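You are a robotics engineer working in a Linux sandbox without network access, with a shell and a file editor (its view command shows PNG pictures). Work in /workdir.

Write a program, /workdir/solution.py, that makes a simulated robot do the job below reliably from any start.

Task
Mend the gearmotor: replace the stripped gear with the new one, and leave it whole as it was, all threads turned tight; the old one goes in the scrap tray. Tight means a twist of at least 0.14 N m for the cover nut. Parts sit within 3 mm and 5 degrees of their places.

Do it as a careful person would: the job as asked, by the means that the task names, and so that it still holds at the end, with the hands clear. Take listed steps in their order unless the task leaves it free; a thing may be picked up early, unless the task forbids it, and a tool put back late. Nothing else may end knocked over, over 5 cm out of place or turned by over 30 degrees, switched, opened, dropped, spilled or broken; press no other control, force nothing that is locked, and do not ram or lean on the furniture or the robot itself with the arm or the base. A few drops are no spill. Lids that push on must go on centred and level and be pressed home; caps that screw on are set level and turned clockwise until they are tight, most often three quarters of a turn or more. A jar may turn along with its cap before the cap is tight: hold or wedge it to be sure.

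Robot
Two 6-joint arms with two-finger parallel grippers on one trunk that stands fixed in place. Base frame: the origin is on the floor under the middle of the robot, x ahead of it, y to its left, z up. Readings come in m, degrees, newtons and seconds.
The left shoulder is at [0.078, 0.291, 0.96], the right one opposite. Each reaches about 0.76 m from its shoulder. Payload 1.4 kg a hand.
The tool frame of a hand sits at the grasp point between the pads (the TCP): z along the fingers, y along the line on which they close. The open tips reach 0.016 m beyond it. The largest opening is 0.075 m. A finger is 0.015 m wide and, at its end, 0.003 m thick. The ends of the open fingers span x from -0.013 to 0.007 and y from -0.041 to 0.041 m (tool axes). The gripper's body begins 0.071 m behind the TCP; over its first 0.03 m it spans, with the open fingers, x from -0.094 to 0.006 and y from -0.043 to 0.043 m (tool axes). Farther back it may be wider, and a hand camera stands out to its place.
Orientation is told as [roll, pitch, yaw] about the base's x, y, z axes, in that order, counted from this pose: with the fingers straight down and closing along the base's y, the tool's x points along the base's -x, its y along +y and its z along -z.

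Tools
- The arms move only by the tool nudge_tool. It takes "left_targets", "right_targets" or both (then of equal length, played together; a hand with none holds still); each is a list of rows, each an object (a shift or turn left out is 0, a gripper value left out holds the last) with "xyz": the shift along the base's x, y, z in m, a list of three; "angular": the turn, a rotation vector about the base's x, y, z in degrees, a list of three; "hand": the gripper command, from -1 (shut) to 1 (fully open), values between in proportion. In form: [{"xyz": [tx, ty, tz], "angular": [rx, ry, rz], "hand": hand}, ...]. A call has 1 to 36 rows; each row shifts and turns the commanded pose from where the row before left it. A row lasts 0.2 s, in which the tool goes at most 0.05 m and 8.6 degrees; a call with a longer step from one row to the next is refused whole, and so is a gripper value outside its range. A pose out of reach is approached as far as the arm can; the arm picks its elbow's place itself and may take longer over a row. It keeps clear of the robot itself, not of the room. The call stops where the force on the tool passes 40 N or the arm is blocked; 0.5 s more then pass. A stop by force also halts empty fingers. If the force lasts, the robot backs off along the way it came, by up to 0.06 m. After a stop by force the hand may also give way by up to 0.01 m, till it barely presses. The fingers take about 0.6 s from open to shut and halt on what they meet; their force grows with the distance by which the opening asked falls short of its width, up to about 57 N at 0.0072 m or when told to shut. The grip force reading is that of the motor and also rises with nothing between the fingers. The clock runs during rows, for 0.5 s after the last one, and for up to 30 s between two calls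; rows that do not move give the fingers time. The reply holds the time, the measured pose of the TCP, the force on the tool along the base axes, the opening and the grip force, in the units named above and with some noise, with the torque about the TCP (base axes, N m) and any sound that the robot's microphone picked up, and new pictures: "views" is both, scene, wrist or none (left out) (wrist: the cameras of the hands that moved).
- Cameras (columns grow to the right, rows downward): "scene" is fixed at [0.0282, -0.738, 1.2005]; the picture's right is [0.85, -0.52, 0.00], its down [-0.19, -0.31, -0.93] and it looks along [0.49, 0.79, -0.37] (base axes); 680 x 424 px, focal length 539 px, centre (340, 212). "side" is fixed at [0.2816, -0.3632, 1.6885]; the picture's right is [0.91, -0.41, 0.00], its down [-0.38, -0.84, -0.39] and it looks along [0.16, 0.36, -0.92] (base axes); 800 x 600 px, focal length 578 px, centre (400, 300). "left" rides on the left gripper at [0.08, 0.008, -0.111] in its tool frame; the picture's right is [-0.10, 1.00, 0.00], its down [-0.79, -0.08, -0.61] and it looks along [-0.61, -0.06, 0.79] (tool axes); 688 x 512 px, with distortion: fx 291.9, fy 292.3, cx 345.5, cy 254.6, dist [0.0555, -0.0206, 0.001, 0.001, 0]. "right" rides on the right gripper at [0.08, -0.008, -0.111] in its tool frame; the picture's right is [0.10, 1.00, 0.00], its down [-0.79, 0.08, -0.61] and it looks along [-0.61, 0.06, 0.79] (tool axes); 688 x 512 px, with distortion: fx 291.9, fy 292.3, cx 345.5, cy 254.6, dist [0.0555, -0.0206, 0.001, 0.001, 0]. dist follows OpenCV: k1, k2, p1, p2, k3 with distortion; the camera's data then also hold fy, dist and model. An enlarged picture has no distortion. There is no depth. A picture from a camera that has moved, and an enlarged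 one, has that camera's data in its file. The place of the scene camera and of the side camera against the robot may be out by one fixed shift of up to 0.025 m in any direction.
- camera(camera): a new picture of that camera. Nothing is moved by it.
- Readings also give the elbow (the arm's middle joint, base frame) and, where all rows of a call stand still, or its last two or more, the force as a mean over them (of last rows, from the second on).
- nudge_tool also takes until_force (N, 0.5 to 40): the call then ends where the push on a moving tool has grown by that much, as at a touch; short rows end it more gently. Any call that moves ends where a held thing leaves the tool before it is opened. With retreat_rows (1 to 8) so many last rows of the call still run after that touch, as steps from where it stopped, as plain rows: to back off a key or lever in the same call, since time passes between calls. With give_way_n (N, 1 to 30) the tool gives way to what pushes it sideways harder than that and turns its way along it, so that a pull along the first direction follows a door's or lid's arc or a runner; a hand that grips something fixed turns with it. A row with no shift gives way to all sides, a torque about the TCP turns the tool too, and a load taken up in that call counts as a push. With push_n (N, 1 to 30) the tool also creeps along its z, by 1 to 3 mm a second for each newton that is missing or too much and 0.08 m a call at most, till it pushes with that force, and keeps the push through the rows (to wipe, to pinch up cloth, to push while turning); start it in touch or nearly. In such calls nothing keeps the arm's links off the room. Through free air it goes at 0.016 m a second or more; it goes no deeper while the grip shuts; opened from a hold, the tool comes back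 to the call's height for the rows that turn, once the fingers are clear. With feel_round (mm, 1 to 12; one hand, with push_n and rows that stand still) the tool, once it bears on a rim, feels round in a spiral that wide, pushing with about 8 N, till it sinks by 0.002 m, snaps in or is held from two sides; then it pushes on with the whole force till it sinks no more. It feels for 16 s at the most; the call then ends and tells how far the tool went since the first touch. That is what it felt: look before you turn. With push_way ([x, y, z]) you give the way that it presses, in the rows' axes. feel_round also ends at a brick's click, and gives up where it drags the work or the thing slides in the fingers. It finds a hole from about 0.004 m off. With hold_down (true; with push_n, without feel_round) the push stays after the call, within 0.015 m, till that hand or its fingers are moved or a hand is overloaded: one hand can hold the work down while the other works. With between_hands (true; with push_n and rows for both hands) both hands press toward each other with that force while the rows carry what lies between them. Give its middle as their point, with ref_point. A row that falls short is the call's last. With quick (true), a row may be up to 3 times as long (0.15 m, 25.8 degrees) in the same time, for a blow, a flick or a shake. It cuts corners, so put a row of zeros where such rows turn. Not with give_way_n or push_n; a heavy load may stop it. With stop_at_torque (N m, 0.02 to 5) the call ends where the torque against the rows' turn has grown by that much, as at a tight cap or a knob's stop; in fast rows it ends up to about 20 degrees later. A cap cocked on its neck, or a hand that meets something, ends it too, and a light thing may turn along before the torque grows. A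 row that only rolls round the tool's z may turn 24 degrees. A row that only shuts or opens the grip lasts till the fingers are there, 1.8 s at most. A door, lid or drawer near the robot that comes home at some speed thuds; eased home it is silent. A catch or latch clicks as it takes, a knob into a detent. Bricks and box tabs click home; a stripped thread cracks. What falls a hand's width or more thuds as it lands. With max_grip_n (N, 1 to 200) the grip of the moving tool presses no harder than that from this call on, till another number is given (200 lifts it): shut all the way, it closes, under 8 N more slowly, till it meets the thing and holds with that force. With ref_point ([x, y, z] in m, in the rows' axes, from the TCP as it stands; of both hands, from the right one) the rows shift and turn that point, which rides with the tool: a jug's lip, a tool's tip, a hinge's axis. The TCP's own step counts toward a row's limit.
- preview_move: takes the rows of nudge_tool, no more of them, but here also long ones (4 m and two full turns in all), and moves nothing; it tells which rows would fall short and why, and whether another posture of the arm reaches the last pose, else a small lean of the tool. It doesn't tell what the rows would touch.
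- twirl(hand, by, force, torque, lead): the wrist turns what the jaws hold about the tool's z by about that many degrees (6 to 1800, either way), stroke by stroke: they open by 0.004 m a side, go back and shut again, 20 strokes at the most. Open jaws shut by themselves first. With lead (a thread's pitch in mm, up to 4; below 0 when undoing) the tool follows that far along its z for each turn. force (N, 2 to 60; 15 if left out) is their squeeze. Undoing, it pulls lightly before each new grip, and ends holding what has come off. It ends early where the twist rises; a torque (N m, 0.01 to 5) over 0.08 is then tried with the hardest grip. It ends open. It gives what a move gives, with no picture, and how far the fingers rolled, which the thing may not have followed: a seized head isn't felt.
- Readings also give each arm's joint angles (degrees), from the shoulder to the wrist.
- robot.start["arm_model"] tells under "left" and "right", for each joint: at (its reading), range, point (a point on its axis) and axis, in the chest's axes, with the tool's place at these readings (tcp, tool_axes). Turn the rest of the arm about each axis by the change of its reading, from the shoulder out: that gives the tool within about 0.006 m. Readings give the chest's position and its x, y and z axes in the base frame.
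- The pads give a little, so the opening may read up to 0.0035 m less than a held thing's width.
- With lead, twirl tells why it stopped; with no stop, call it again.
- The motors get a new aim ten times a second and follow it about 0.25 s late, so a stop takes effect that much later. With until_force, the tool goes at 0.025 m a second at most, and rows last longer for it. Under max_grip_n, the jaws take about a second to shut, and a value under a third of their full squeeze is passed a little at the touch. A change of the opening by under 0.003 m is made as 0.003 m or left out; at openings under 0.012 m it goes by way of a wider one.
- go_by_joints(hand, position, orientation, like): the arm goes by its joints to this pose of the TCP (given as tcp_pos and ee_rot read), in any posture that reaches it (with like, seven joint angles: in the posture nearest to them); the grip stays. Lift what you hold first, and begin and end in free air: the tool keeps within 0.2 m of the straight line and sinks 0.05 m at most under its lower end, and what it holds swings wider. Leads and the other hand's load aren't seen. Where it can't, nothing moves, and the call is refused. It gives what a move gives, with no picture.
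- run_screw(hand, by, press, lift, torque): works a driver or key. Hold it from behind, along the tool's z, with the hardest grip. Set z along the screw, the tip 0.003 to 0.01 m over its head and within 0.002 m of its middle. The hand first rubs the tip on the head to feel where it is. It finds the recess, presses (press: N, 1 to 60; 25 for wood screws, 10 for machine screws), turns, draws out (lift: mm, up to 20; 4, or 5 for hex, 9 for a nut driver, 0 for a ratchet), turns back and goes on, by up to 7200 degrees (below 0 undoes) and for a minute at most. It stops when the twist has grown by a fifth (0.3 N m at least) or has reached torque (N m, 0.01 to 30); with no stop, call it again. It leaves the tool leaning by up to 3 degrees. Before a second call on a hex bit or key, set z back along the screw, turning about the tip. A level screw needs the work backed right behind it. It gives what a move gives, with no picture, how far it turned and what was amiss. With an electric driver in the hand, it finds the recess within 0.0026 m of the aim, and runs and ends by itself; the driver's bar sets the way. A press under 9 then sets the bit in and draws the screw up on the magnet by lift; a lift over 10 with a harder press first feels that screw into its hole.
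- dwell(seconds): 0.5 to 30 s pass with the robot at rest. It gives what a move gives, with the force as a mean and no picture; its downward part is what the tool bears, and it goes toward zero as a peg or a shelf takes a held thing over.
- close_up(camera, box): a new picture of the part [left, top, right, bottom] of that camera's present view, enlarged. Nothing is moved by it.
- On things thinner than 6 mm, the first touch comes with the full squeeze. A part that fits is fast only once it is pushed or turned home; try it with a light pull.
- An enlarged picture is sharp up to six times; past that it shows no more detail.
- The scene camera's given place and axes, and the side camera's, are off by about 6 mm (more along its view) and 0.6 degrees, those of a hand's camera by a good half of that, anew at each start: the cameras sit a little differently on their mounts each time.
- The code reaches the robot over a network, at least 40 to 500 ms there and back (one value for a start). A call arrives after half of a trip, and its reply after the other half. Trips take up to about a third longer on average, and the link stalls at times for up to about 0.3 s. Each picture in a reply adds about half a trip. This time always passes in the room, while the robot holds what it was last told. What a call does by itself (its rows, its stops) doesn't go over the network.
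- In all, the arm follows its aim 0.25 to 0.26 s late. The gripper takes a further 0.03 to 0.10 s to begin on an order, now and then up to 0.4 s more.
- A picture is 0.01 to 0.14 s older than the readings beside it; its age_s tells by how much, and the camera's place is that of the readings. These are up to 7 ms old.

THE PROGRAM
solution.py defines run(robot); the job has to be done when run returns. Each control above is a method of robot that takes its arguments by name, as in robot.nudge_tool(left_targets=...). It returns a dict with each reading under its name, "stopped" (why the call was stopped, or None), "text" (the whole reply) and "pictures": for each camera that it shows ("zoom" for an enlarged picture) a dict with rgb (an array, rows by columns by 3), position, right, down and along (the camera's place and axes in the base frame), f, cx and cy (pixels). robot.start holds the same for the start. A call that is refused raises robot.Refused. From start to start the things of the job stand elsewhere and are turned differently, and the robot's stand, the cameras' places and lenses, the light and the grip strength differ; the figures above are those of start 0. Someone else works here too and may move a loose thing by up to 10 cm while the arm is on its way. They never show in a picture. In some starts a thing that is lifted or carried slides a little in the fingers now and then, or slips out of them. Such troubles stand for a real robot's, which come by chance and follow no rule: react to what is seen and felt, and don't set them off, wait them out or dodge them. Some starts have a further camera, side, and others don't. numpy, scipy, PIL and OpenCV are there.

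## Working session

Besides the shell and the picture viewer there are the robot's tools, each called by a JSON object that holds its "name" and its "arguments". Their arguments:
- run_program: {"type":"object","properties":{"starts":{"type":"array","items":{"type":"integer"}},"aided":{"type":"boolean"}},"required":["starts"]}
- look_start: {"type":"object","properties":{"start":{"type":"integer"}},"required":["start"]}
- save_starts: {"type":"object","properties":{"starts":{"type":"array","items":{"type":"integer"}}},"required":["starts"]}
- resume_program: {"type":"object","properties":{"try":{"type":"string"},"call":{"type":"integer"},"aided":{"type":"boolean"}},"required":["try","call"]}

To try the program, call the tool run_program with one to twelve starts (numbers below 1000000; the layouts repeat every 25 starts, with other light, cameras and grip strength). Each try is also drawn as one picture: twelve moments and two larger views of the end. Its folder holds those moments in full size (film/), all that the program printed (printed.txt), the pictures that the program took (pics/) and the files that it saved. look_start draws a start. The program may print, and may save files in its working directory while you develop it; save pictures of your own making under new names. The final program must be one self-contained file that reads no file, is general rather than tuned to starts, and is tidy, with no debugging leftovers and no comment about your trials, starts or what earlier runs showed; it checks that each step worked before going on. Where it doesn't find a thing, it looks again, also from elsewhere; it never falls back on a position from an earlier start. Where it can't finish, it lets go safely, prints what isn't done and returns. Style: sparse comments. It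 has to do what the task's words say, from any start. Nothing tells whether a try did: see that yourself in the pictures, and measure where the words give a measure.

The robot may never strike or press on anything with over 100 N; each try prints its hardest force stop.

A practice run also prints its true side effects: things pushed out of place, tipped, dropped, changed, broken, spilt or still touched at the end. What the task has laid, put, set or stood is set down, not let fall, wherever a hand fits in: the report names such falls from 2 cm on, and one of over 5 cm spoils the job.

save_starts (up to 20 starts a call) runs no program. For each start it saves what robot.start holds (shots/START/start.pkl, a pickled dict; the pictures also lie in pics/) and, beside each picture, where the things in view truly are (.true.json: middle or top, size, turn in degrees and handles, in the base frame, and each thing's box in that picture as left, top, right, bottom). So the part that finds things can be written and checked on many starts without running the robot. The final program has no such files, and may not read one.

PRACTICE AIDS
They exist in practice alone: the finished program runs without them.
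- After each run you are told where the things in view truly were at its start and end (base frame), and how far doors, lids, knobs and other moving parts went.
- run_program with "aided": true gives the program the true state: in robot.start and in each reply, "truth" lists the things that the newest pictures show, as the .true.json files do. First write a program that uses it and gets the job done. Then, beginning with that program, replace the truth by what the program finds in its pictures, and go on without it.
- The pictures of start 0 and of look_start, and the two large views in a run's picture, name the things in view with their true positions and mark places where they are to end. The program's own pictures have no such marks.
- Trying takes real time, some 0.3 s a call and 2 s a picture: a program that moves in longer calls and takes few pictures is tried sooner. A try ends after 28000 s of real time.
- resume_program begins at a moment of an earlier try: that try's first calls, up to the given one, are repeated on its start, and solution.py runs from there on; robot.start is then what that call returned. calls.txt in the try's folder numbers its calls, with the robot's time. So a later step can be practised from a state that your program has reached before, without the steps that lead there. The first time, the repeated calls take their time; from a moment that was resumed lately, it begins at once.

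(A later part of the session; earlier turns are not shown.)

```bash
cd /workdir/dev; for f in geo kin parts arm scene hands job; do awk -v f=$f 'length>122 && !/# dev$/ {print f":"FNR": "$0}' $f.py; done
```

```text
geo:151:         return np.vstack([np.c_[ring, np.full(len(a), z)] for z in (self.high, self.low)[:1 + (self.high > self.low + 1)]])
geo:314:         change = 3.6 * per_pixel * gaussian_filter1d(looks(self.colours), 1.3 * per_pixel, axis=1, order=1, mode='nearest')
parts:34:         self.height, self.neck, self.radius, self.entry, self.girth, self.rests = height, neck, radius, entry, girth, rests
parts:68:     solids, bore = [Round(0, 0, radius, 0, 4.9, SHADE) if metal else Round(0, 0, radius, 0, 5, stuff)], stuff if metal else SHADE
parts:102:     root = [(7, -0.7, -3), (7, 7, -3), (-20, -0.7, -3), (-20, 7, -3), (7, 0, -55), (7, 38, -48), (-92, 0, -55), (-92, 38, -48)]
parts:105:         solids += [Hull((np.array(tip) + Y * width / 2) * [1, s, 1], BLACK if calibrating else HIDDEN, tracked=calibrating),
scene:57:         return seated + [(p.solids, inv(eye) @ p.T) for p in self.parts if not p.seated and p.T is not None and p is not but]
scene:68:         fits = [(*self.fit_motor(arm, [view], guess, spread), view) for view in views for guess in motor_guesses(view, arm.eye(view))]
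scene:141:             """Nothing sinks into the bench. An overturned nut also shows the edges of an upright one, so it wins a tie."""
scene:147:             foot = np.r_[apply(T if mark > 0.2 else guess, part.core)[:2], max(BENCH, apply(guess, part.points)[:, 2].min())]
scene:148:             others = [credit(self.sight(arm, views, part, lying, (3, 3, 3, 9, 9, 0)), -0.06) for lying in part.lyings(foot)]
scene:162:         fits = [track(views, part.solids, home @ pose(Z * rise), spread, lambda T: others) for rise in np.arange(0, part.entry, 6)]
scene:170:         depth, stuff = (a.reshape(pixels.shape[:2]) for a in cast(self.around(arm, view, part), np.zeros(3), view.rays(pixels.reshape(-1, 2))))
scene:171:         akin = [STEEL, WHITE] if part.stuff in (STEEL, WHITE) else [BRASS, BROWN] if part.stuff in (BRASS, BROWN) else [part.stuff]
scene:175:         shows = view.inside(pixel) & (view.sample(pixel / 4 - 0.4, cv2.erode(depth, np.ones((2, 2)))) > norm(seen, axis=-1) - 15)
scene:180:         allowed |= (level == 0) & (self.gaps(self.mat | self.low) < min(part.radius, 50) + 16) & (norm(local, axis=-1) < 560) & (behind < 200)
scene:184:             foot = cv2.fillConvexPoly(np.zeros((2 * size + 1,) * 2, np.float32), cv2.convexHull(np.rint(corners).astype(np.int32)), 1)
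scene:186:             inner, outer = ([cv2.filter2D(a.astype(np.float32), -1, k / k.sum()) for a in (like, shows)] for k in (foot, ring))
scene:199:         self.mat |= (view.sample(pixel, bare.astype(np.float32)) > 0.5) & view.inside(pixel) & (seen[..., 2] > 0.5 * norm(seen, axis=-1))
scene:225:         hull = cv2.fillConvexPoly(np.zeros(self.mat.shape, np.uint8), cv2.convexHull(cv2.findNonZero(self.mat.astype(np.uint8))), 1)
hands:95:         good = [min(arm.slack(H), arm.slack(shifted(H, 25 * Z)) + 5) > margin and hand_clearance(H, 30, points) > 5 for H in poses]
hands:96:         runs += [[heading for _, heading in run] for fine, run in itertools.groupby(zip(good, headings), lambda pair: pair[0]) if fine]
hands:247:         points = [apply(scene.motor, X * u) + behind * scene.back for u in range(-260, 521, 130) for behind in (70, -110, -240)]
hands:260:                 seated, rise = scene.on_pin(seen[0], [self.close_view(seen[0], part, scene.motor @ part.home), seen[1]], part)
hands:293:         for (turn, reach, pitch), arm in itertools.product(((0, 400, 38), (10, 460, 32), (25, 380, 30), (-15, 340, 42)), self.arms):
hands:295:                 azimuth = -30 if scene.motor is None else yaw_of(scene.motor[:3, 3] - arm.chain.base) * np.sign(arm.chain.base[1])
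job:212:         options = [self.choose(part, [T], [arm], cants) for arm in self.ready], [self.choose(part, [goal], [arm]) for arm in self.ready]
job:322:         steps = [(self.remove, part) for part in (*scene.nuts, scene.cover, *scene.gears[::-1])] + [(self.scrap, scene.old)]
job:323:         return steps + [(self.refit, part) for part in (scene.new, *scene.gears, scene.cover)] + [(self.fasten, nut) for nut in scene.nuts]
job:330:         scene.old.berth = self.spot(scene.old, [(arm, self.holds(scene.old)[2]) for arm in self.ready], scene.motor[:3, 3])
```

```bash
cd /workdir/dev; for f in geo kin parts arm scene hands job; do awk -v f=$f 'length>122 && !/# dev$/ {print f":"FNR": "$0}' $f.py; done; wc -l *.py | tail -50; cat build.py
```

```text
geo:151:         return np.vstack([np.c_[ring, np.full(len(a), z)] for z in (self.high, self.low)[:1 + (self.high > self.low + 1)]])
geo:314:         change = 3.6 * per_pixel * gaussian_filter1d(looks(self.colours), 1.3 * per_pixel, axis=1, order=1, mode='nearest')
parts:34:         self.height, self.neck, self.radius, self.entry, self.girth, self.rests = height, neck, radius, entry, girth, rests
parts:68:     solids, bore = [Round(0, 0, radius, 0, 4.9, SHADE) if metal else Round(0, 0, radius, 0, 5, stuff)], stuff if metal else SHADE
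parts:102:     root = [(7, -0.7, -3), (7, 7, -3), (-20, -0.7, -3), (-20, 7, -3), (7, 0, -55), (7, 38, -48), (-92, 0, -55), (-92, 38, -48)]
parts:105:         solids += [Hull((np.array(tip) + Y * width / 2) * [1, s, 1], BLACK if calibrating else HIDDEN, tracked=calibrating),
scene:57:         return seated + [(p.solids, inv(eye) @ p.T) for p in self.parts if not p.seated and p.T is not None and p is not but]
scene:68:         fits = [(*self.fit_motor(arm, [view], guess, spread), view) for view in views for guess in motor_guesses(view, arm.eye(view))]
scene:141:             """Nothing sinks into the bench. An overturned nut also shows the edges of an upright one, so it wins a tie."""
scene:147:             foot = np.r_[apply(T if mark > 0.2 else guess, part.core)[:2], max(BENCH, apply(guess, part.points)[:, 2].min())]
scene:148:             others = [credit(self.sight(arm, views, part, lying, (3, 3, 3, 9, 9, 0)), -0.06) for lying in part.lyings(foot)]
scene:162:         fits = [track(views, part.solids, home @ pose(Z * rise), spread, lambda T: others) for rise in np.arange(0, part.entry, 6)]
scene:170:         depth, stuff = (a.reshape(pixels.shape[:2]) for a in cast(self.around(arm, view, part), np.zeros(3), view.rays(pixels.reshape(-1, 2))))
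scene:171:         akin = [STEEL, WHITE] if part.stuff in (STEEL, WHITE) else [BRASS, BROWN] if part.stuff in (BRASS, BROWN) else [part.stuff]
scene:175:         shows = view.inside(pixel) & (view.sample(pixel / 4 - 0.4, cv2.erode(depth, np.ones((2, 2)))) > norm(seen, axis=-1) - 15)
scene:180:         allowed |= (level == 0) & (self.gaps(self.mat | self.low) < min(part.radius, 50) + 16) & (norm(local, axis=-1) < 560) & (behind < 200)
scene:184:             foot = cv2.fillConvexPoly(np.zeros((2 * size + 1,) * 2, np.float32), cv2.convexHull(np.rint(corners).astype(np.int32)), 1)
scene:186:             inner, outer = ([cv2.filter2D(a.astype(np.float32), -1, k / k.sum()) for a in (like, shows)] for k in (foot, ring))
scene:199:         self.mat |= (view.sample(pixel, bare.astype(np.float32)) > 0.5) & view.inside(pixel) & (seen[..., 2] > 0.5 * norm(seen, axis=-1))
scene:225:         hull = cv2.fillConvexPoly(np.zeros(self.mat.shape, np.uint8), cv2.convexHull(cv2.findNonZero(self.mat.astype(np.uint8))), 1)
hands:95:         good = [min(arm.slack(H), arm.slack(shifted(H, 25 * Z)) + 5) > margin and hand_clearance(H, 30, points) > 5 for H in poses]
hands:96:         runs += [[heading for _, heading in run] for fine, run in itertools.groupby(zip(good, headings), lambda pair: pair[0]) if fine]
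hands:247:         points = [apply(scene.motor, X * u) + behind * scene.back for u in range(-260, 521, 130) for behind in (70, -110, -240)]
hands:260:                 seated, rise = scene.on_pin(seen[0], [self.close_view(seen[0], part, scene.motor @ part.home), seen[1]], part)
hands:293:         for (turn, reach, pitch), arm in itertools.product(((0, 400, 38), (10, 460, 32), (25, 380, 30), (-15, 340, 42)), self.arms):
hands:295:                 azimuth = -30 if scene.motor is None else yaw_of(scene.motor[:3, 3] - arm.chain.base) * np.sign(arm.chain.base[1])
job:212:         options = [self.choose(part, [T], [arm], cants) for arm in self.ready], [self.choose(part, [goal], [arm]) for arm in self.ready]
job:322:         steps = [(self.remove, part) for part in (*scene.nuts, scene.cover, *scene.gears[::-1])] + [(self.scrap, scene.old)]
job:323:         return steps + [(self.refit, part) for part in (scene.new, *scene.gears, scene.cover)] + [(self.fasten, nut) for nut in scene.nuts]
job:330:         scene.old.berth = self.spot(scene.old, [(arm, self.holds(scene.old)[2]) for arm in self.ready], scene.motor[:3, 3])
   123 parts.py
    36 refine.py
   240 scene.py
    18 t_age.py
    18 t_anch.py
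    14 t_cal.py
    16 t_cal2.py
    10 t_f.py
    33 t_find.py
    22 t_find2.py
    20 t_flip.py
    12 t_fric.py
    34 t_gold.py
    24 t_held.py
    13 t_hold2.py
    24 t_kin.py
    19 t_lean.py
     8 t_look.py
    22 t_met.py
    19 t_ov.py
    26 t_plan.py
    14 t_plan2.py
    22 t_rad.py
    23 t_reach.py
    15 t_reach2.py
    20 t_res.py
    12 t_res2.py
    25 t_res3.py
    16 t_res4.py
     8 t_s.py
    20 t_s2.py
    13 t_s3.py
    12 t_sag.py
    15 t_sag2.py
    34 t_seat.py
    20 t_sh.py
    13 t_side.py
    24 t_sight.py
    26 t_sight2.py
    16 t_spot.py
     9 t_stand.py
     7 t_step.py
    16 t_step2.py
    12 t_step3.py
    15 t_step4.py
     9 t_tr.py
    14 t_tray.py
     7 t_whole.py
    25 t_wide.py
  3727 total
"""Joins the dev modules into one file."""
import re,sys
out=[]
for name in 'geo kin parts arm scene hands job'.split():
    lines=open(f'/workdir/dev/{name}.py').read().split('\n')
    lines=[l for l in lines if not re.match(r'from (geo|kin|parts|arm|scene|hands) import \*',l) and not l.rstrip().endswith('# dev')]
    out.append('\n'.join(lines).strip('\n'))
s='\n\n\n'.join(out)+'\n'
s=re.sub(r'\n{4,}','\n\n\n',s)
s=re.sub(r'\n{3,}(?=    )','\n\n',s)
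open(sys.argv[1] if len(sys.argv)>1 else '/workdir/solution.py','w').write(s)
print(s.count('\n'),'lines')
```

```bash
cd /workdir/dev; mkdir -p old/v9; cp geo.py kin.py parts.py arm.py scene.py hands.py job.py old/v9/; cp ../solution.py old/solution_v9.py; cat geo.py
```

```text
"""Mend the gearmotor. Lengths are in mm and angles in degrees unless they go to the robot."""
import functools
import itertools
import operator

import cv2
import numpy as np
from scipy.ndimage import gaussian_filter1d
from scipy.spatial import ConvexHull
from scipy.spatial.transform import Rotation

# ---------------------------------------------------------------- geometry

X, Y, Z = np.eye(3)
DOWN = np.diag([-1.0, 1.0, -1.0])
norm = np.linalg.norm
rank = operator.itemgetter(0)


def unit(v):
    return v / np.maximum(norm(v, axis=-1, keepdims=True), 1e-12)


def rot(vector):
    return cv2.Rodrigues(np.radians(np.asarray(vector, float)))[0]


def turn_of(R):
    return Rotation.from_matrix(R).as_rotvec(degrees=True)


def pose(p=(0, 0, 0), R=np.eye(3)):
    T = np.eye(4)
    T[:3, :3], T[:3, 3] = R, p
    return T


def inv(T):
    return pose(-T[:3, :3].T @ T[:3, 3], T[:3, :3].T)


def apply(T, points):
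    return np.asarray(points, float) @ T[:3, :3].T + T[:3, 3]


def shifted(T, by):
    return pose(T[:3, 3] + by, T[:3, :3])


def twist(d):
    return pose(d[:3], rot(d[3:]))


def untwist(T):
    return np.r_[T[:3, 3], turn_of(T[:3, :3])]


def pose_spread(spread, pivot):
    """The covariance of a twist about the origin, given that of a twist about a pivot."""
    move = np.eye(6)
    move[:3, 3:] = np.radians(np.cross(np.eye(3), pivot))
    return move @ spread @ move.T


def angle_between(a, b):
    return np.degrees(np.arccos(np.clip(unit(a) @ unit(b), -1, 1)))


def swing(a, b):
    """The shortest rotation that takes direction a to direction b."""
    axis = np.cross(a, b)
    if norm(axis) < 1e-9:
        axis = np.cross(a, X if abs(a[0]) < 0.9 else Y)
    return rot(unit(axis) * angle_between(a, b))


def on_level(eye, rays, height):
    """Where rays of a camera meet a level plane."""
    rays = rays @ eye[:3, :3].T
    return eye[:3, 3] + rays * (height - eye[2, 3]) / np.minimum(rays[..., 2:], -0.05)


def yaw_of(direction):
    return np.degrees(np.arctan2(direction[1], direction[0]))


def wrap(angle):
    return (angle + 180) % 360 - 180


class Hull:
    """A convex solid. Creases are tracked only where it is marked as sharp."""

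    def __init__(self, points, stuff, sharp=False, tracked=True):
        self.points, self.stuff, self.sharp, self.tracked = np.array(points, float), stuff, sharp, tracked
        hull = ConvexHull(self.points)
        self.planes, face = np.unique(hull.equations.round(5) + 0.0, axis=0, return_inverse=True)
        face = face.ravel()
        self.edges = np.array([(*np.delete(hull.simplices[i], k), face[i], face[j])
                               for i, near in enumerate(hull.neighbors) for k, j in enumerate(near) if face[i] < face[j]])
        self.centre = (self.points.min(0) + self.points.max(0)) / 2
        self.reach = norm(self.points - self.centre, axis=1).max()

    def distance(self, points):
        return (points @ self.planes[:, :3].T + self.planes[:, 3]).max(-1)

    def hit(self, eye, rays):
        rate = rays @ self.planes[:, :3].T
        t = -(self.planes[:, :3] @ eye + self.planes[:, 3]) / np.where(np.abs(rate) < 1e-12, 1e-12, rate)
        enter = np.where(rate < 0, t, -np.inf).max(1)
        leave = np.where(rate >= 0, t, np.inf).min(1)
        return np.where((enter < leave) & (enter > 0), enter, np.inf)

    def rim(self):
        ends = self.points[self.edges[:, :2]]
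        return np.vstack([self.points] + [line_samples(a, b, 4.0)[0] for a, b in ends])

    def outline(self, eye, step):
        facing = self.planes[:, :3] @ eye + self.planes[:, 3] > 0
        for a, b, f, g in self.edges:
            if facing[f] != facing[g] or (self.sharp and facing[f]):
                yield line_samples(self.points[a], self.points[b], step) + (facing[f] == facing[g],)


class Round:
    """An upright cylinder."""

    def __init__(self, u, v, radius, low, high, stuff, tracked=True, samples=10):
        self.xy, self.radius, self.low, self.high = np.array([u, v], float), radius, low, high
        self.stuff, self.tracked, self.samples = stuff, tracked, samples
        self.centre = np.array([u, v, (low + high) / 2])
        self.reach = np.hypot(radius, (high - low) / 2)

    def distance(self, points):
        out = norm(points[..., :2] - self.xy, axis=-1) - self.radius
        up = np.maximum(self.low - points[..., 2], points[..., 2] - self.high)
        return np.minimum(np.maximum(out, up), 0) + np.hypot(np.maximum(out, 0), np.maximum(up, 0))

    def hit(self, eye, rays):
        o = eye[:2] - self.xy
        a, b = (rays[:, :2] ** 2).sum(1) + 1e-12, rays[:, :2] @ o
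        square = b * b - a * (o @ o - self.radius ** 2)
        root = np.sqrt(np.maximum(square, 0))
        caps = (np.array([[self.low], [self.high]]) - eye[2]) / np.where(np.abs(rays[:, 2]) < 1e-12, 1e-12, rays[:, 2])
        enter, leave = np.maximum((-b - root) / a, caps.min(0)), np.minimum((-b + root) / a, caps.max(0))
        return np.where((square > 0) & (enter < leave) & (enter > 0), enter, np.inf)

    def rim(self):
        a = np.linspace(0, 2 * np.pi, int(2 * self.radius) + 4, endpoint=False)
        ring = self.xy + self.radius * np.c_[np.cos(a), np.sin(a)]
        return np.vstack([np.c_[ring, np.full(len(a), z)] for z in (self.high, self.low)[:1 + (self.high > self.low + 1)]])

    def outline(self, eye, step):
        o = eye[:2] - self.xy
        count = max(self.samples, int(2 * np.pi * self.radius / step))
        a = (np.arange(count) + 0.5) * 2 * np.pi / count
        out = np.c_[np.cos(a), np.sin(a)]
        side = out @ o > self.radius
        for z, cap in ((self.high, eye[2] > self.high), (self.low, eye[2] < self.low)):
            ring = np.c_[self.xy + self.radius * out, np.full(count, z)]
            along = np.c_[-out[:, 1], out[:, 0], np.zeros(count)]
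            yield ring[side != cap], along[side != cap], False
            if cap:
                yield ring[side], along[side], True
        if norm(o) > self.radius:
            for sign in (-1, 1):
                a = np.arctan2(o[1], o[0]) + sign * np.arccos(self.radius / norm(o))
                xy = self.xy + self.radius * np.array([np.cos(a), np.sin(a)])
                yield line_samples(np.r_[xy, self.low], np.r_[xy, self.high], step) + (False,)


def line_samples(a, b, step):
    count = int(norm(b - a) / step)
    share = (np.arange(count)[:, None] + 0.5) / max(count, 1)
    return a + share * (b - a), np.tile(unit(b - a), (count, 1))


def block(us, vs, zs, stuff, chamfer=0.0, tracked=True):
    corners = np.array(list(itertools.product(us, vs, zs)), float)
    inward = np.sign(corners.mean(0) - corners)
    if chamfer:
        corners = np.vstack([corners + chamfer * inward * (1 - axis) for axis in np.eye(3)])
    return Hull(corners, stuff, sharp=not chamfer, tracked=tracked)


def cast(bodies, eye, rays):
    """Distance to, and stuff of, the first solid that each unit ray meets. A body is (solids, pose)."""
    depth, stuff = np.full(len(rays), np.inf), np.full(len(rays), MAT)
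    for solids, T in bodies:
        o, d = apply(inv(T), eye), rays @ T[:3, :3]
        for solid in solids:
            to = solid.centre - o
            near = np.flatnonzero(to @ to - (d @ to) ** 2 < solid.reach ** 2)
            if len(near):
                t = solid.hit(o, d[near])
                nearer = t < depth[near]
                depth[near[nearer]], stuff[near[nearer]] = t[nearer], solid.stuff
    return depth, stuff


# ---------------------------------------------------------------- pictures

MAT, STEEL, BLUE, BRASS, BLACK, BROWN, WHITE, RED, SHADE, HIDDEN = range(10)
# Red-green and blue-yellow chroma and darkness of each stuff.
LOOKS = np.array([[-0.26, 0.0, 0], [-0.01, 0.0, 0], [-0.18, 0.40, 0], [0.06, -0.32, 0], [0.0, 0.0, 0.25],
                  [0.13, -0.20, 0], [0.0, -0.02, 0], [0.70, -0.35, 0], [np.nan, np.nan, 0.15], [0.0, 0.0, 0.25]])
MAT_COLOUR = np.array([47.0, 100.0, 77.0])
# The range of those three measures on the loose parts.
RANGES = {STEEL: [(-0.08, 0.05), (-0.07, 0.08), (-2, -0.84)], WHITE: [(-0.07, 0.05), (-0.09, 0.06), (-2, -1.02)],
          BLACK: [(-0.10, 0.06), (-0.08, 0.10), (-0.92, 0)], BLUE: [(-0.35, 0.0), (0.18, 1), (-2, 0)],
          BRASS: [(-0.08, 0.22), (-1, -0.15), (-2, 0)], BROWN: [(0.03, 0.26), (-0.35, -0.10), (-2, 0)],
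          RED: [(0.35, 2), (-1, 0), (-2, 0)]}


class View:
    """A picture without distortion, with its camera's pose as the robot reads it."""

    def __init__(self, picture, gain=1.0):
        self.rgb = np.ascontiguousarray(picture['rgb'])
        self.f, self.c = float(picture['f']), np.array([picture['cx'], picture['cy']], float) - 0.5
        self.size = np.array(self.rgb.shape[1::-1])
        if picture.get('dist') is not None:
            K = np.array([[self.f, 0, self.c[0]], [0, picture['fy'], self.c[1]], [0, 0, 1]])
            self.f *= 1.045
            flat = np.array([[self.f, 0, self.c[0]], [0, self.f, self.c[1]], [0, 0, 1]])
            self.rgb = cv2.undistort(self.rgb, K, np.array(picture['dist'], float), None, flat)
        axes = np.array([picture['right'], picture['down'], picture['along']], float).T
        self.T = pose(1000 * np.array(picture['position']), Rotation.from_matrix(axes).as_matrix())
        self.gain, self.image = gain, (self.rgb * gain).astype(np.float32)

    def balance(self):
        """Even out brightness and colour cast by the green mat, if enough of it shows."""
        mat = self.mat()
        if mat.mean() > 0.08:
            gain = MAT_COLOUR / np.median(self.image[mat], 0)
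            self.gain, self.image = self.gain * gain, (self.image * gain).astype(np.float32)

    def mat(self):
        tint = looks(cv2.blur(self.image, (3, 3)))
        return (tint[..., 0] < -0.115) & (np.abs(tint[..., 1]) < 0.1)

    def likeness(self, stuff):
        """How well each pixel's colour suits a stuff (0..1)."""
        tint, (low, high) = looks(cv2.blur(self.image, (3, 3))), np.array(RANGES[stuff], np.float32).T
        return np.clip(0.7 + np.minimum(tint - low, high - tint).min(-1) / 0.04, 0, 1)

    def project(self, points):
        return self.f * points[..., :2] / np.maximum(points[..., 2:], 1.0) + self.c

    def rays(self, pixels):
        pixels = np.asarray(pixels, float)
        return unit(np.concatenate([(pixels - self.c) / self.f, np.ones(pixels.shape[:-1] + (1,))], -1))

    def inside(self, pixels, margin=0):
        return ((pixels >= margin) & (pixels <= self.size - 1 - margin)).all(-1)

    def sample(self, pixels, image=None):
        pixels = pixels.astype(np.float32)
        return cv2.remap(self.image if image is None else image, pixels[..., 0], pixels[..., 1], cv2.INTER_LINEAR,
                         borderMode=cv2.BORDER_REPLICATE)


def looks(rgb):
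    total = rgb.sum(-1) + 12
    r, g, b = np.moveaxis(rgb, -1, 0) / total
    return np.stack([r - g, b - (r + g) / 2, -0.17 * np.log(total)], -1)


class Edges:
    """The visible edges of a body in a view, with the picture's colours across each of them."""

    def __init__(self, view, solids, T, others, spacing, span, creases=True):
        eye = inv(T)[:3, 3]
        step = spacing * max(60.0, min(s.distance(eye) for s in solids)) / view.f
        pieces = [(p, d) for s in solids if s.tracked for p, d, crease in s.outline(eye, step) if creases or not crease]
        points, along = (np.concatenate(column) for column in zip(*pieces))
        seen = apply(T, points)
        pixel = view.project(seen)
        tangent = unit(view.project(apply(T, points + 0.1 * along)) - pixel)
        normal = tangent[:, ::-1] * [1, -1]
        keep = np.flatnonzero(view.inside(pixel, 4) & (seen[:, 2] > 20))
        bodies = [(solids, T)] + others(T)
        aside = np.array([0, -1, 1, -3, 3])[:, None, None] * max(1.5, view.f / 400)
        depth, stuff = cast(bodies, np.zeros(3), view.rays(pixel[keep] + aside * normal[keep]).reshape(-1, 3))
        depth, stuff = depth.reshape(5, -1), stuff.reshape(5, -1)
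        good = (depth[0] > norm(seen[keep], axis=1) - 0.5) & (stuff != HIDDEN).all(0)
        keep = keep[good]
        self.view, self.points, self.pixel, self.normal = view, points[keep], pixel[keep], normal[keep]
        self.sides = stuff[1:3, good]
        self.offsets = np.arange(-span, span + 0.01, 0.5 if span < 10 else 1.0)
        self.colours = np.zeros((0, len(self.offsets), 3))
        if len(keep):
            across = self.pixel[:, None] + self.offsets[:, None] * self.normal[:, None]
            self.colours = np.mean([view.sample(across + k * tangent[keep, None]) for k in (-1.5, 0, 1.5)], 0)

    def offset(self, T):
        return ((self.view.project(apply(T, self.points)) - self.pixel) * self.normal).sum(1)

    def rates(self, T):
        """Pixels across each edge per unit of a twist in the body's frame."""
        seen = apply(T, self.points)
        lean = (self.normal * seen[:, :2]).sum(1) / seen[:, 2]
        pull = (np.c_[self.normal, -lean] * self.view.f / seen[:, 2:]) @ T[:3, :3]
        return np.c_[pull, np.radians(np.cross(self.points, pull))]

    def strength(self):
        """How much each offset looks like the expected edge (0..1), and the place of the peak near it."""
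        per_pixel = 1 / (self.offsets[1] - self.offsets[0])
        slope = norm(gaussian_filter1d(self.colours, 0.7 * per_pixel, axis=1, order=1, mode='nearest'), axis=2)
        left, right = np.roll(slope, 1, 1), np.roll(slope, -1, 1)
        peak = (slope > left) & (slope >= right)
        peak[:, [0, -1]] = False
        place = self.offsets + 0.5 * (right - left) / np.maximum(2 * slope - left - right, 1e-6) / per_pixel
        change = 3.6 * per_pixel * gaussian_filter1d(looks(self.colours), 1.3 * per_pixel, axis=1, order=1, mode='nearest')
        expected = np.nan_to_num(LOOKS[self.sides[1]] - LOOKS[self.sides[0]])
        size = norm(expected, axis=1)
        match = np.einsum('ijk,ik->ij', change, expected) / np.maximum(size, 0.1)[:, None] ** 2
        contrast = np.clip(slope * per_pixel / (0.07 * self.colours.mean(2) + 3), 0, 1)
        typed = np.clip(1.6 * match, 0, 1) * np.sqrt(contrast)
        return peak * np.where(size[:, None] > 0.1, typed, 0.5 * contrast), np.where(peak, place, self.offsets)


def search(edges, T, spread, rng):
    """The twist within the spread (a covariance) that lays most edges onto edges in the picture."""
    strength, _ = edges.strength()
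    rates, rows = edges.rates(T), np.arange(len(strength))
    root = np.linalg.cholesky(spread + 1e-9 * np.eye(6))
    rates = (rates @ root).astype(np.float32)
    best, width = np.zeros((1, 6)), 1.0
    reach = np.sqrt((rates ** 2).sum(1)).mean()
    for blur in np.geomspace(max(1.5, 0.35 * reach), 1.0, 6):
        score = np.log(0.15 + np.minimum(1, 2.5 * blur * gaussian_filter1d(strength, blur, axis=1, mode='constant')))
        tries = np.vstack([best, best[rng.integers(len(best), size=1200)] + width * rng.standard_normal((1200, 6))])
        column = np.clip(np.rint(tries.astype(np.float32) @ rates.T - edges.offsets[0]), 0, len(edges.offsets) - 1)
        total = score[rows, column.astype(int)].mean(1) - 0.004 * (tries ** 2).sum(1)
        best, width = tries[np.argsort(-total)[:25]], min(0.6 * width, 1.2 * blur / reach)
    return root @ best[0]


def settle(edges, T, prior, spread, scales):
    """Refine the body's pose in the camera. Returns it, its information and the share of edges that were met:
    the lesser of those across its x and across its y, and their mean as far as both kinds show."""
    data = [(e, *e.strength()) for e in edges if len(e.points)]
    for scale in scales:
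        info = np.linalg.inv(spread + 1e-9 * np.eye(6))
        pull, hits, count = -info @ untwist(inv(prior) @ T), np.zeros(2), np.full(2, 1.5)
        for e, strength, place in data:
            miss = place - e.offset(T)[:, None]
            vote = strength * np.exp(-0.5 * (miss / scale) ** 2)
            rows, best = np.arange(len(vote)), vote.argmax(1)
            e.miss, e.weight = miss[rows, best], vote[rows, best] / (0.1 + vote.sum(1))
            rates = e.rates(T)
            info = info + rates.T @ (rates * e.weight[:, None]) / 4
            pull = pull + rates.T @ (e.weight * e.miss) / 4
            across = unit(rates[:, :2]) ** 2
            hits, count = hits + (vote[rows, best] > 0.15) @ across, count + across.sum(0)
        T = T @ twist(np.linalg.solve(info, pull))
    return T, info, (hits / count).min(), np.average(hits / count, weights=np.minimum(count, 15))


def track(views, solids, prior, spread, others=lambda T: [], rough=True):
    """Fit a body to views from one camera pose. Given its pose, others() lists the bodies round it."""
    T, view = prior, views[0]
    if rough:
        edges = Edges(view, solids, T, others, 9, 45, creases=False)
        if len(edges.points) < 12:
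            return prior, np.linalg.inv(spread + 1e-9 * np.eye(6)), 0.0, 0.0
        T = T @ twist(search(edges, T, spread, np.random.default_rng(0)))
        T = settle([Edges(view, solids, T, others, 6, 9)], T, prior, spread, [3, 3, 2, 2, 1.5, 1.5])[0]
    T = settle([Edges(v, solids, T, others, 5, 7) for v in views], T, prior, spread, [2.5, 2, 1.5, 1.2, 1, 1])[0]
    return settle([Edges(v, solids, T, others, 4, 4) for v in views], T, prior, spread, [1, 0.8, 0.8, 0.8])
```

```bash
cd /workdir/dev; cat kin.py parts.py arm.py
```

```text
from geo import *
# ---------------------------------------------------------------- kinematics


class Chain:
    """One arm's links. Angles: azimuth, shoulder, elbow, wrist pitch, wrist tilt, roll."""

    def __init__(self, start, side):
        model = start['arm_model'][side]
        point = 1000 * (np.array(model['point']) + start['chest position'])
        tcp = 1000 * (np.array(model['tcp']) + start['chest position'])
        tool = np.array(model['tool_axes'])
        self.base = np.r_[point[0, :2], point[1, 2]]
        self.shoulder = norm(point[1] - self.base)
        self.upper, self.fore = norm(point[3] - point[1]), norm(point[4] - point[3])
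        self.drop = norm(np.cross(point[4] - point[5], model['axis'][5]))
        self.wrist = np.array([tool[0] @ (point[6] - tcp), 0, tool[2] @ (point[5] - tcp)])
        self.bend = model['at'][3] - angle_between(point[3] - point[1], point[4] - point[3])
        self.limits = np.array(model['range'], float)[[0, 1, 3, 4, 5, 6]]
        if model['axis'][0][2] < 0:
            self.limits[0] = -self.limits[0, ::-1]

    def joints(self, T, elbow=0.0):
        """Joint angles for a tool pose. If it is too far off, the elbow stays bent by the given angle."""
        wrist = apply(T, self.wrist) - self.base
        azimuth = np.arctan2(wrist[1], wrist[0])
        out = np.array([np.cos(azimuth), np.sin(azimuth), 0])
        across, z = np.array([-out[1], out[0], 0]), T[:3, 2]
        pitch = np.arctan2(z @ out, z[2]) % (2 * np.pi)
        r = wrist @ out - self.shoulder - self.drop * np.sin(pitch)
        h = wrist[2] - self.drop * np.cos(pitch)
        span = np.hypot(r, h)
        bend = np.arccos(np.clip((span ** 2 - self.upper ** 2 - self.fore ** 2) / (2 * self.upper * self.fore), -1, 1))
        bend = max(bend, np.radians(elbow - self.bend))
        lean = np.arctan2(r, h) - np.arctan2(self.fore * np.sin(bend), self.upper + self.fore * np.cos(bend))
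        hinge = np.cos(pitch) * out - np.sin(pitch) * Z
        roll = np.arctan2(-T[:3, 1] @ hinge, T[:3, 0] @ hinge)
        q = np.degrees([azimuth, lean, bend, pitch - lean - bend, np.arcsin(np.clip(z @ across, -1, 1)), roll])
        return q + [0, 0, self.bend, -self.bend, 90, 0]

    def frames(self, q):
        """The tool pose for joint angles, with a point and the direction of each joint's axis."""
        links = [(self.base, Z, q[0]), (self.shoulder * X, Y, q[1]), (self.upper * Z, Y, q[2] - self.bend),
                 (self.fore * Z, Y, q[3] + self.bend), (self.drop * Z, -X, q[4] - 90), (0 * Z, Z, q[5])]
        T, points, axes = np.eye(4), [], []
        for offset, axis, angle in links:
            T = T @ pose(offset, rot(axis * angle))
            points.append(T[:3, 3])
            axes.append(T[:3, :3] @ axis)
        return T @ pose(-self.wrist), np.array(points), np.array(axes)
from kin import *
# ---------------------------------------------------------------- the things
# The motor's frame lies on the bench under its middle: u toward the output gear, v across, z up.

BENCH = 740.0
POST, DECK, POST_TOP, STUD_TOP, COVER_TOP, SHAFT_TOP = 98.0, 51.0, 93.0, 106.7, 99.0, 117.0
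THREAD, THREAD_START = 0.8, 4.8
PINS = [(-57.3, 53.0, 68.0), (-31.4, 60.0, 75.0), (-4.9, 67.0, 82.0), (22.5, 74.0, 89.0), (51.3, 81.0, 90.0)]
SHAFT = PINS[4][0]


def frame_solids():
    solids = [block((-130, 130), (-45, 45), (0, 8), STEEL, 1), block((-108, 108), (-26, 26), (46, 51), STEEL, 1),
              Round(-80.4, 0, 5, 51, 58.5, HIDDEN, False)]
    for s in (-1, 1):
        solids += [block((100 * s, 120 * s), (-30, 30), (6, 46), BLUE, 2),
                   block((108 * s, 120 * s), (-30, 30), (46, 51), BLUE, 1.2),
                   Round(POST * s, 0, 5, 51, POST_TOP, STEEL), Round(POST * s, 0, 2.5, POST_TOP, STUD_TOP - 1.5, STEEL)]
        for t in (-1, 1):
            solids += [block((103 * s, 120 * s), (15 * t, 25 * t), (51, 55), BLACK, 1),
                       Round(114 * s, 20 * t, 2.9, 55.9, 56, STEEL), Round(123 * s, 38 * t, 3.4, 8.8, 9, STEEL)]
    for u, seat, top in PINS:
        solids += [Round(u, 0, 4.1, 51, seat, STEEL), Round(u, 0, 2, seat, top - 0.7, STEEL)]
    return solids


class Part:
    """A loose part. The fingertips hold it at a height above its foot, where its neck is so wide.
    Its entry is the height above its seat at which it meets its pin. A round part that was dropped
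    may lie at one of its resting tilts, and is then held across its girth."""

    def __init__(self, name, stuff, solids, home, height, neck, radius, entry=0.0, girth=0.0, rests=()):
        self.name, self.stuff, self.solids, self.home = name, stuff, solids, home
        self.height, self.neck, self.radius, self.entry, self.girth, self.rests = height, neck, radius, entry, girth, rests
        self.points, self.core = np.vstack([solid.rim() for solid in solids]), solids[0].centre
        self.bore = SHAFT * X if name == 'cover' else np.zeros(3)
        self.middle = min(self.core[2] + 2, 17.0)
        self.seated, self.T, self.last, self.berth = home is not None, None, None, None
        self.rise, self.square, self.dropped, self.fallen, self.decoys = 0.0, True, False, False, []

    @property
    def width(self):
        return self.girth if self.fallen else self.neck

    @property
    def at_home(self):
        return self.seated and self.rise < 0.28 * self.entry

    def lose(self, last, dropped=False):
        """It has to be looked for, beginning at its last pose."""
        self.last, self.T, self.seated, self.dropped = last, None, False, self.dropped or dropped

    def canted(self, by):
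        """How it comes to lie when fingers that lean sideways by an angle shut on it."""
        return pose(Z * self.height, rot(X * by)) @ pose(-Z * self.height)

    def lyings(self, point):
        """The poses other than upright in which it might lie on a point."""
        for tilt in (17, *self.rests * self.dropped) if self.rests else ():
            for azimuth in range(0, 360, {17: 60, 180: 360}.get(tilt, 30)):
                T = pose(point, rot(rot(Z * azimuth) @ X * tilt)) @ pose(-self.core)
                yield shifted(T, Z * (point[2] - apply(T, self.points)[:, 2].min()))


def gear(name, stuff, pin, radius, pinion=12.0):
    u, seat, top = PINS[pin]
    metal = stuff in (STEEL, BRASS)
    solids, bore = [Round(0, 0, radius, 0, 4.9, SHADE) if metal else Round(0, 0, radius, 0, 5, stuff)], stuff if metal else SHADE
    if metal:  # only their faces have their own colour, the flanks mirror the mat
        solids += [Round(0, 0, radius, 4.9, 5, stuff, False), Round(0, 0, radius - 0.1, -0.05, 0, stuff, False)]
    solids += [Round(0, 0, 2.2, -0.1, 0, bore, samples=24)]
    if u == SHAFT:
        solids += [Round(0, 0, 7.1, 5, 11, stuff), Round(0, 0, 3, 11, 35.3, stuff), Round(0, 0, 2.2, 35.9, 36, stuff)]
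        return Part(name, stuff, solids, pose([u, 0, seat]), 20, 6, radius, top - seat, 2 * radius - 2, (122,))
    solids += [Round(0, 0, pinion / 2 + 1, 5, 14.9, stuff, False), Round(0, 0, 2.2, 14.9, 15, bore, samples=24)]
    return Part(name, stuff, solids, pose([u, 0, seat]), 6, pinion, radius, top - seat, 2 * radius - 2, (142, 180))


def cover():
    rib = block((-60, 30.1), (-4.1, 4.1), (4, 16), STEEL, 1.2)
    rib.sharp = True
    solids = [block((-108, 108), (-14, 14), (0, 6), STEEL), rib, Round(SHAFT, 0, 8, 6, 11, BRASS),
              Round(SHAFT, 0, 3.5, 10.95, 11.05, SHADE), *(Round(u, 0, 3, 5.95, 6.05, MAT) for u in (-POST, POST))]
    return Part('cover', STEEL, solids, pose([0, 0, POST_TOP]), 7.5, 8, 109, SHAFT_TOP - POST_TOP)


def nut(name, u):
    solids = [Round(0, 0, *sizes, BRASS) for sizes in ((10, 4.4, 12.8), (6, 0, 4.4), (2.5, 12.9, 13), (3.4, -0.1, 0))]
    return Part(name, BRASS, solids, pose([u, 0, COVER_TOP]), 4.5, 20, 10, STUD_TOP - COVER_TOP, 20, (48, 90, 180))


def tray():
    walls = [block((-65, 65), (44 * s, 50 * s), (0, 35), RED) for s in (-1, 1)]
    walls += [block((59 * s, 65 * s), (-50, 50), (0, 35), RED) for s in (-1, 1)]
    return Part('scrap tray', RED, walls + [block((-65, 65), (-50, 50), (0, 4), RED, tracked=False)], None, 0, 0, 82)


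def finger_solids(width, calibrating=False):
    """The gripper in the tool frame, as the hand camera sees it."""
    tip = [(4.5, 0.1, 16), (-5.8, 0.1, 16), (4.5, 1.9, 16), (-5.8, 1.9, 16), (6, 0.1, 14.5), (6, 2.4, 14.5),
           (6, -0.2, -8), (6, 6.4, -8), (-22.1, -0.2, -8), (-22.1, 4, -8)]
    root = [(7, -0.7, -3), (7, 7, -3), (-20, -0.7, -3), (-20, 7, -3), (7, 0, -55), (7, 38, -48), (-92, 0, -55), (-92, 38, -48)]
    solids = [block((-96, 10), (-48, 48), (-150, -53), HIDDEN, tracked=False)]
    for s in (-1, 1):
        solids += [Hull((np.array(tip) + Y * width / 2) * [1, s, 1], BLACK if calibrating else HIDDEN, tracked=calibrating),
                   Hull((np.array(root) + Y * width / 2) * [1, s, 1], HIDDEN, tracked=False)]
    return solids


def hand_clearance(T, opening, points):
    """The least distance of points from the hand at a pose."""
    p = apply(inv(T), points)
    p = p[(norm(p - [-10, 0, -60], axis=1) < 190)]
    if not len(p):
        return 60.0
    beside = np.c_[p[:, 0], np.abs(p[:, 1]) - opening / 2, p[:, 2]]
    return min(60.0, *(s.distance(beside).min() for s in FINGER), *(s.distance(p).min() for s in HAND))


FINGER = finger_solids(0.0)[-2:]
HAND = [block((-96, 10), (-48, 48), (-240, -53), HIDDEN), block((55, 110), (-30, 30), (-150, -95), HIDDEN)]
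HAND_POINTS = np.vstack([solid.points for solid in FINGER + HAND])
STAND = block((-100, 172), (-444, 444), (803, 865), HIDDEN, tracked=False)  # the plate that carries the arms
from parts import *
# ---------------------------------------------------------------- the arms

TIP = np.array([-1.0, 0.0, 16.0])
FRICTION = np.array([0.145, 0.33, 0.28, 0.28, 0.27, 0.145])  # how far each joint trails its command


class Trouble(Exception):
    """A step went wrong and may be tried again."""


class Lost(Exception):
    """The job can't be finished."""


def hand_turn(heading, pitch):
    """The hand with its camera looking along the heading, and its fingers leaning that way by the pitch."""
    return rot(Z * heading) @ rot(-Y * pitch) @ DOWN


def hand_at(tips, heading, pitch):
    R = hand_turn(heading, pitch)
    return pose(tips - R @ TIP, R)


class Arm:
    """An arm with its camera. It learns, from views of the motor, how far its readings are from the truth."""

    # Joint offsets, base shift, turn of the camera on the hand, and the play in the joints.
    DOUBT = np.r_[4.0, [2.5] * 5, 30.0, 30.0, 6.0, [0.5] * 3, 0.15, 0.25, 0.25, 0.4, 0.3, 0.3]

    def __init__(self, robot, side):
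        self.robot, self.side, self.chain = robot, side, Chain(robot.start, side)
        self.note(robot.start)
        self.command = self.reading.copy()
        self.whole = View(robot.start['pictures'][side])
        self.whole.balance()
        self.camera = inv(self.reading) @ self.whole.T
        self.error, self.doubt, self.fixed_at = np.zeros(18), np.diag(self.DOUBT ** 2), self.q
        self.lead = np.zeros(6)
        self.anchored, self.held, self.hold = False, None, None

    def note(self, reply):
        R = Rotation.from_euler('xyz', reply[self.side + '_ee_rot'], degrees=True).as_matrix()
        self.reading = pose(1000 * np.array(reply[self.side + '_tcp_pos']), R @ DOWN)
        self.q = self.chain.joints(self.reading)
        self.width = 1000 * reply[self.side + '_width']
        self.force = np.array(reply[self.side + '_contact_force'])
        self.torque = np.array(reply[self.side + '_torque'])
        self.reply = reply

    def truth(self, q, error=None):
        e = self.error if error is None else error
        return shifted(self.chain.frames(q + e[:6] + e[12:])[0], e[6:9]) @ pose(R=rot(e[9:12]))

    def joints_for(self, T):
        e = self.error
        return self.chain.joints(shifted(T @ pose(R=rot(-e[9:12])), -e[6:9]), 29 + e[2]) - e[:6] - e[12:]

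    def limits(self, q):
        """The joints' ranges. A stretched arm can't bend its wrist fully."""
        low, high = (self.chain.limits + [0.7, -0.7]).T
        high[3] = np.interp(q[2], (30, 45, 65), (79, 82, high[3]))
        return low, high

    def slack(self, T):
        """Roughly how many degrees the pose is clear of the arm's limits and of the other arm."""
        q = self.joints_for(T)
        low, high = self.limits(q)
        inward = -q[0] * np.sign(self.chain.base[1])
        return min((q - low).min(), (high - q).min(), q[2] - 37, 2.5 * (high[3] - q[3]) - 4, 68 - inward)

    @property
    def tool(self):
        return self.truth(self.q)

    @property
    def tips(self):
        return apply(self.tool, TIP)

    @property
    def load(self):
        return self.tool @ self.hold

    def eye(self, view=None):
        return self.truth(self.q if view is None else view.q) @ self.camera

    def rates(self, q, frame):
        """How a twist of a seen thing, in its own frame, follows from the arm's errors."""
        def seen(e):
            return inv(self.truth(q, e)) @ frame
        back = inv(seen(self.error))
        return np.array([untwist(back @ seen(self.error + 0.01 * e)) for e in np.eye(18)]).T / 0.01

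    def forget(self, view):
        """The play in the joints changes as they travel."""
        keep = np.r_[np.ones(12), np.full(6, 0.9 * np.exp(-norm(view.q - self.fixed_at) / 60))]
        self.doubt = self.doubt * np.outer(keep, keep) + np.diag((1 - keep ** 2) * self.DOUBT ** 2)
        self.error, self.fixed_at = self.error * keep, view.q

    def spread(self, view, frame):
        """The covariance of a known frame's pose in the view."""
        rates = self.rates(view.q, frame)
        return rates @ self.doubt @ rates.T + np.diag([0.3] * 3 + [0.1] * 3) ** 2

    def learn(self, view, frame, seen, info):
        """Correct the arm's errors, given the pose in the camera of a thing whose frame is known."""
        noise = np.linalg.inv(info) + np.diag([0.03] * 3 + [0.02] * 3) ** 2
        before = self.error.copy()
        for _ in range(3):
            rates = self.rates(view.q, frame)
            gain = self.doubt @ rates.T @ np.linalg.inv(rates @ self.doubt @ rates.T + noise)
            miss = untwist(inv(inv(self.eye(view)) @ frame) @ seen)
            self.error = before + gain @ (miss + rates @ (self.error - before))
        self.doubt, self.anchored = self.doubt - gain @ rates @ self.doubt, True

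    # Moving

    def follow(self, steps, rest=1, **options):
        """One row for each step: a true pose, an opening, or both. The commands lead the joints by their friction."""
        rows, q, longest = [], self.q, 3 if options.get('quick') else 1
        for step in steps:
            T, opening = step if isinstance(step, tuple) else (step, None) if np.ndim(step) else (None, step)
            row = {} if opening is None else {'hand': float(np.clip(opening / 37.5 - 1, -1, 1))}
            if T is None:
                rows.append(row)
                continue
            goal = self.joints_for(T)
            goal = np.clip(goal, *self.limits(goal))
            moves = np.abs(goal - q) > 0.06
            self.lead, q = moves * np.sign(goal - q) * FRICTION, np.where(moves, goal, q)
            T = self.chain.frames(q + self.lead)[0]
            shift, turn = (T[:3, 3] - self.command[:3, 3]) / 1000, turn_of(T[:3, :3] @ self.command[:3, :3].T)
            parts = int(max(norm(shift) / 0.049, norm(turn) / 8.55) / longest) + 1
            rows += [dict(row, xyz=(shift / parts).tolist(), angular=(turn / parts).tolist()) for _ in range(parts)]
            self.command = T
        rows += [{} for _ in range(rest)]
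        for first in range(0, len(rows), 36):
            self.note(self.robot.nudge_tool(**{self.side + '_targets': rows[first:first + 36]}, **options))
            if self.reply['stopped'] or 'as far as the arm can' in self.reply['text']:
                print('   follow:', [l for l in self.reply['text'].split('\n') if not l.startswith('chest') and not (l.startswith(('left_', 'right_')) and len(l) < 75)], 'q', self.q, 'cmd', self.chain.joints(self.command), (self.command - self.reading)[:3, 3])  # dev
                self.command = self.reading.copy()
                raise Trouble(self.reply['stopped'] or f'the {self.side} arm fell short')
        if norm((self.command - self.reading)[:3, 3]) > 30:
            print('   lags:', 'q', self.q, 'cmd', self.chain.joints(self.command), (self.command - self.reading)[:3, 3], self.force)  # dev
            raise Trouble(f'the {self.side} arm is held back')
        if self.held is not None and not self.grips(self.held):
            raise Trouble(f'the {self.held.name} slipped out')

    def grips(self, part):
        return part.width - 3.5 < self.width < part.width + 2.5

    def open(self, opening):
        """Ease off and open the fingers."""
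        self.held, start = None, self.tool
        self.follow([shifted(start, 0.3 * Z), (shifted(start, 0.4 * Z), opening)], rest=2)

    def trim(self, gain=0.3):
        """After a move through free air, take up what the joints lag beyond their friction."""
        command = self.chain.joints(self.command)
        excess = command - self.q - self.lead
        if norm(self.force) < 6:
            self.command = self.chain.frames(command - gain * excess)[0]

    def line(self, start, goal, speed):
        shift, turn = goal[:3, 3] - start[:3, 3], turn_of(goal[:3, :3] @ start[:3, :3].T)
        count = int(max(norm(shift) / (0.2 * speed), norm(turn) / 6)) + 1
        return [pose(start[:3, 3] + shift * s, rot(turn * s) @ start[:3, :3]) for s in np.arange(1, count + 1) / count]

    def sweep(self, start, goal, speed):
        """A path by the joints that keeps the height between that of both ends."""
        q0, q1 = self.joints_for(start), self.joints_for(goal)
        count = int(max(norm(goal[:3, 3] - start[:3, 3]) / (0.2 * speed), np.abs(q1 - q0).max() / 7)) + 1
        steps = []
        for s in np.arange(1, count + 1) / count:
            s = 0.7 * s + 0.15 * (1 - np.cos(np.pi * s))
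            steps.append(self.truth(q0 + s * (q1 - q0)))
            steps[-1][2, 3] = start[2, 3] + s * (goal[2, 3] - start[2, 3])
        return steps

    def go(self, T, speed=60.0, **options):
        self.follow(self.line(self.tool, T, speed), **options)

    def glide(self, T, height=4.0):
        """Steps onto a pose from a little over it. The hand turns about its load or its fingertips meanwhile,
        so that no joint sticks and each takes up its play on the same side every time."""
        goal, at = self.joints_for(T), apply(T, TIP if self.held is None else apply(self.hold, self.held.bore))

        def off(turn, share):
            return pose(at + share * height * Z, rot(share * rot(Z * goal[0]) @ turn)) @ shifted(T, -at)

        def ease(turn):
            return np.abs(self.joints_for(off(turn, 1)) - goal).min() - 9 * (self.slack(off(turn, 1)) < 1)

        turn = max(np.array(list(itertools.product([1.5], (-1.6, -0.8, 0.8, 1.6), (-1.5, 1.5)))), key=ease)
        return [off(turn, share) for share in (1, 1, 0.6, 0.25, 0)]

    def miss(self, T):
        return apply(T, TIP) - self.tips

    def place(self, T, within=1.2, speed=50.0, tries=3):
        """Move through free air until the fingertips are at the pose."""
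        for _ in range(tries):
            steps = self.glide(T)
            self.follow(self.line(self.tool, steps[0], speed) + steps[1:], rest=0)
            self.trim()
            if norm(self.miss(T) * [1, 1, 0.7]) < within:
                break

    # Seeing

    def steady(self):
        """Wait till the arm has stopped swinging."""
        for _ in range(4):
            before = self.reading
            self.follow([])
            if norm((self.reading - before)[:3, 3]) < 1.0:
                return

    def look(self, centre=None, zoom=1.0):
        """A view from the hand, enlarged round a point of the room if one is given."""
        if centre is None:
            self.steady()
            view = self.whole = View(self.robot.camera(camera=self.side)['pictures'][self.side], self.whole.gain)
            view.balance()
        else:
            half = self.whole.size / zoom / 2
            middle = np.clip(self.whole.project(apply(inv(self.eye()), centre)), half, self.whole.size - half)
            box = [int(round(x)) for x in np.r_[middle - half, middle + half]]
            view = View(self.robot.close_up(camera=self.side, box=box)['pictures']['zoom'], self.whole.gain)
        view.q, view.width = self.q, self.width
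        return view

    def in_view(self, view, but=None):
        """The hand and its load as bodies in the camera's frame."""
        bodies = [(finger_solids(view.width), inv(self.camera))]
        return bodies + ([(self.held.solids, inv(self.camera) @ self.hold)] if self.held not in (None, but) else [])

    def calibrate(self, views):
        """Find the open fingertips in enlarged views, and with them the camera's true place on the hand."""
        solids, along = finger_solids(views[0].width, True), np.r_[6 * self.camera[:3, 2], 0, 0, 0]
        spread = np.diag([3.5] * 3 + [0.01] * 3) ** 2 + np.outer(along, along)
        fits = [track([view], solids, inv(self.camera), spread) for view in views]
        T, _, _, best = max(fits, key=lambda fit: fit[3])
        clear = [view for view, fit in zip(views, fits) if fit[3] > best - 0.08]
        self.camera = inv(track(clear, solids, T, spread, rough=False)[0])
```

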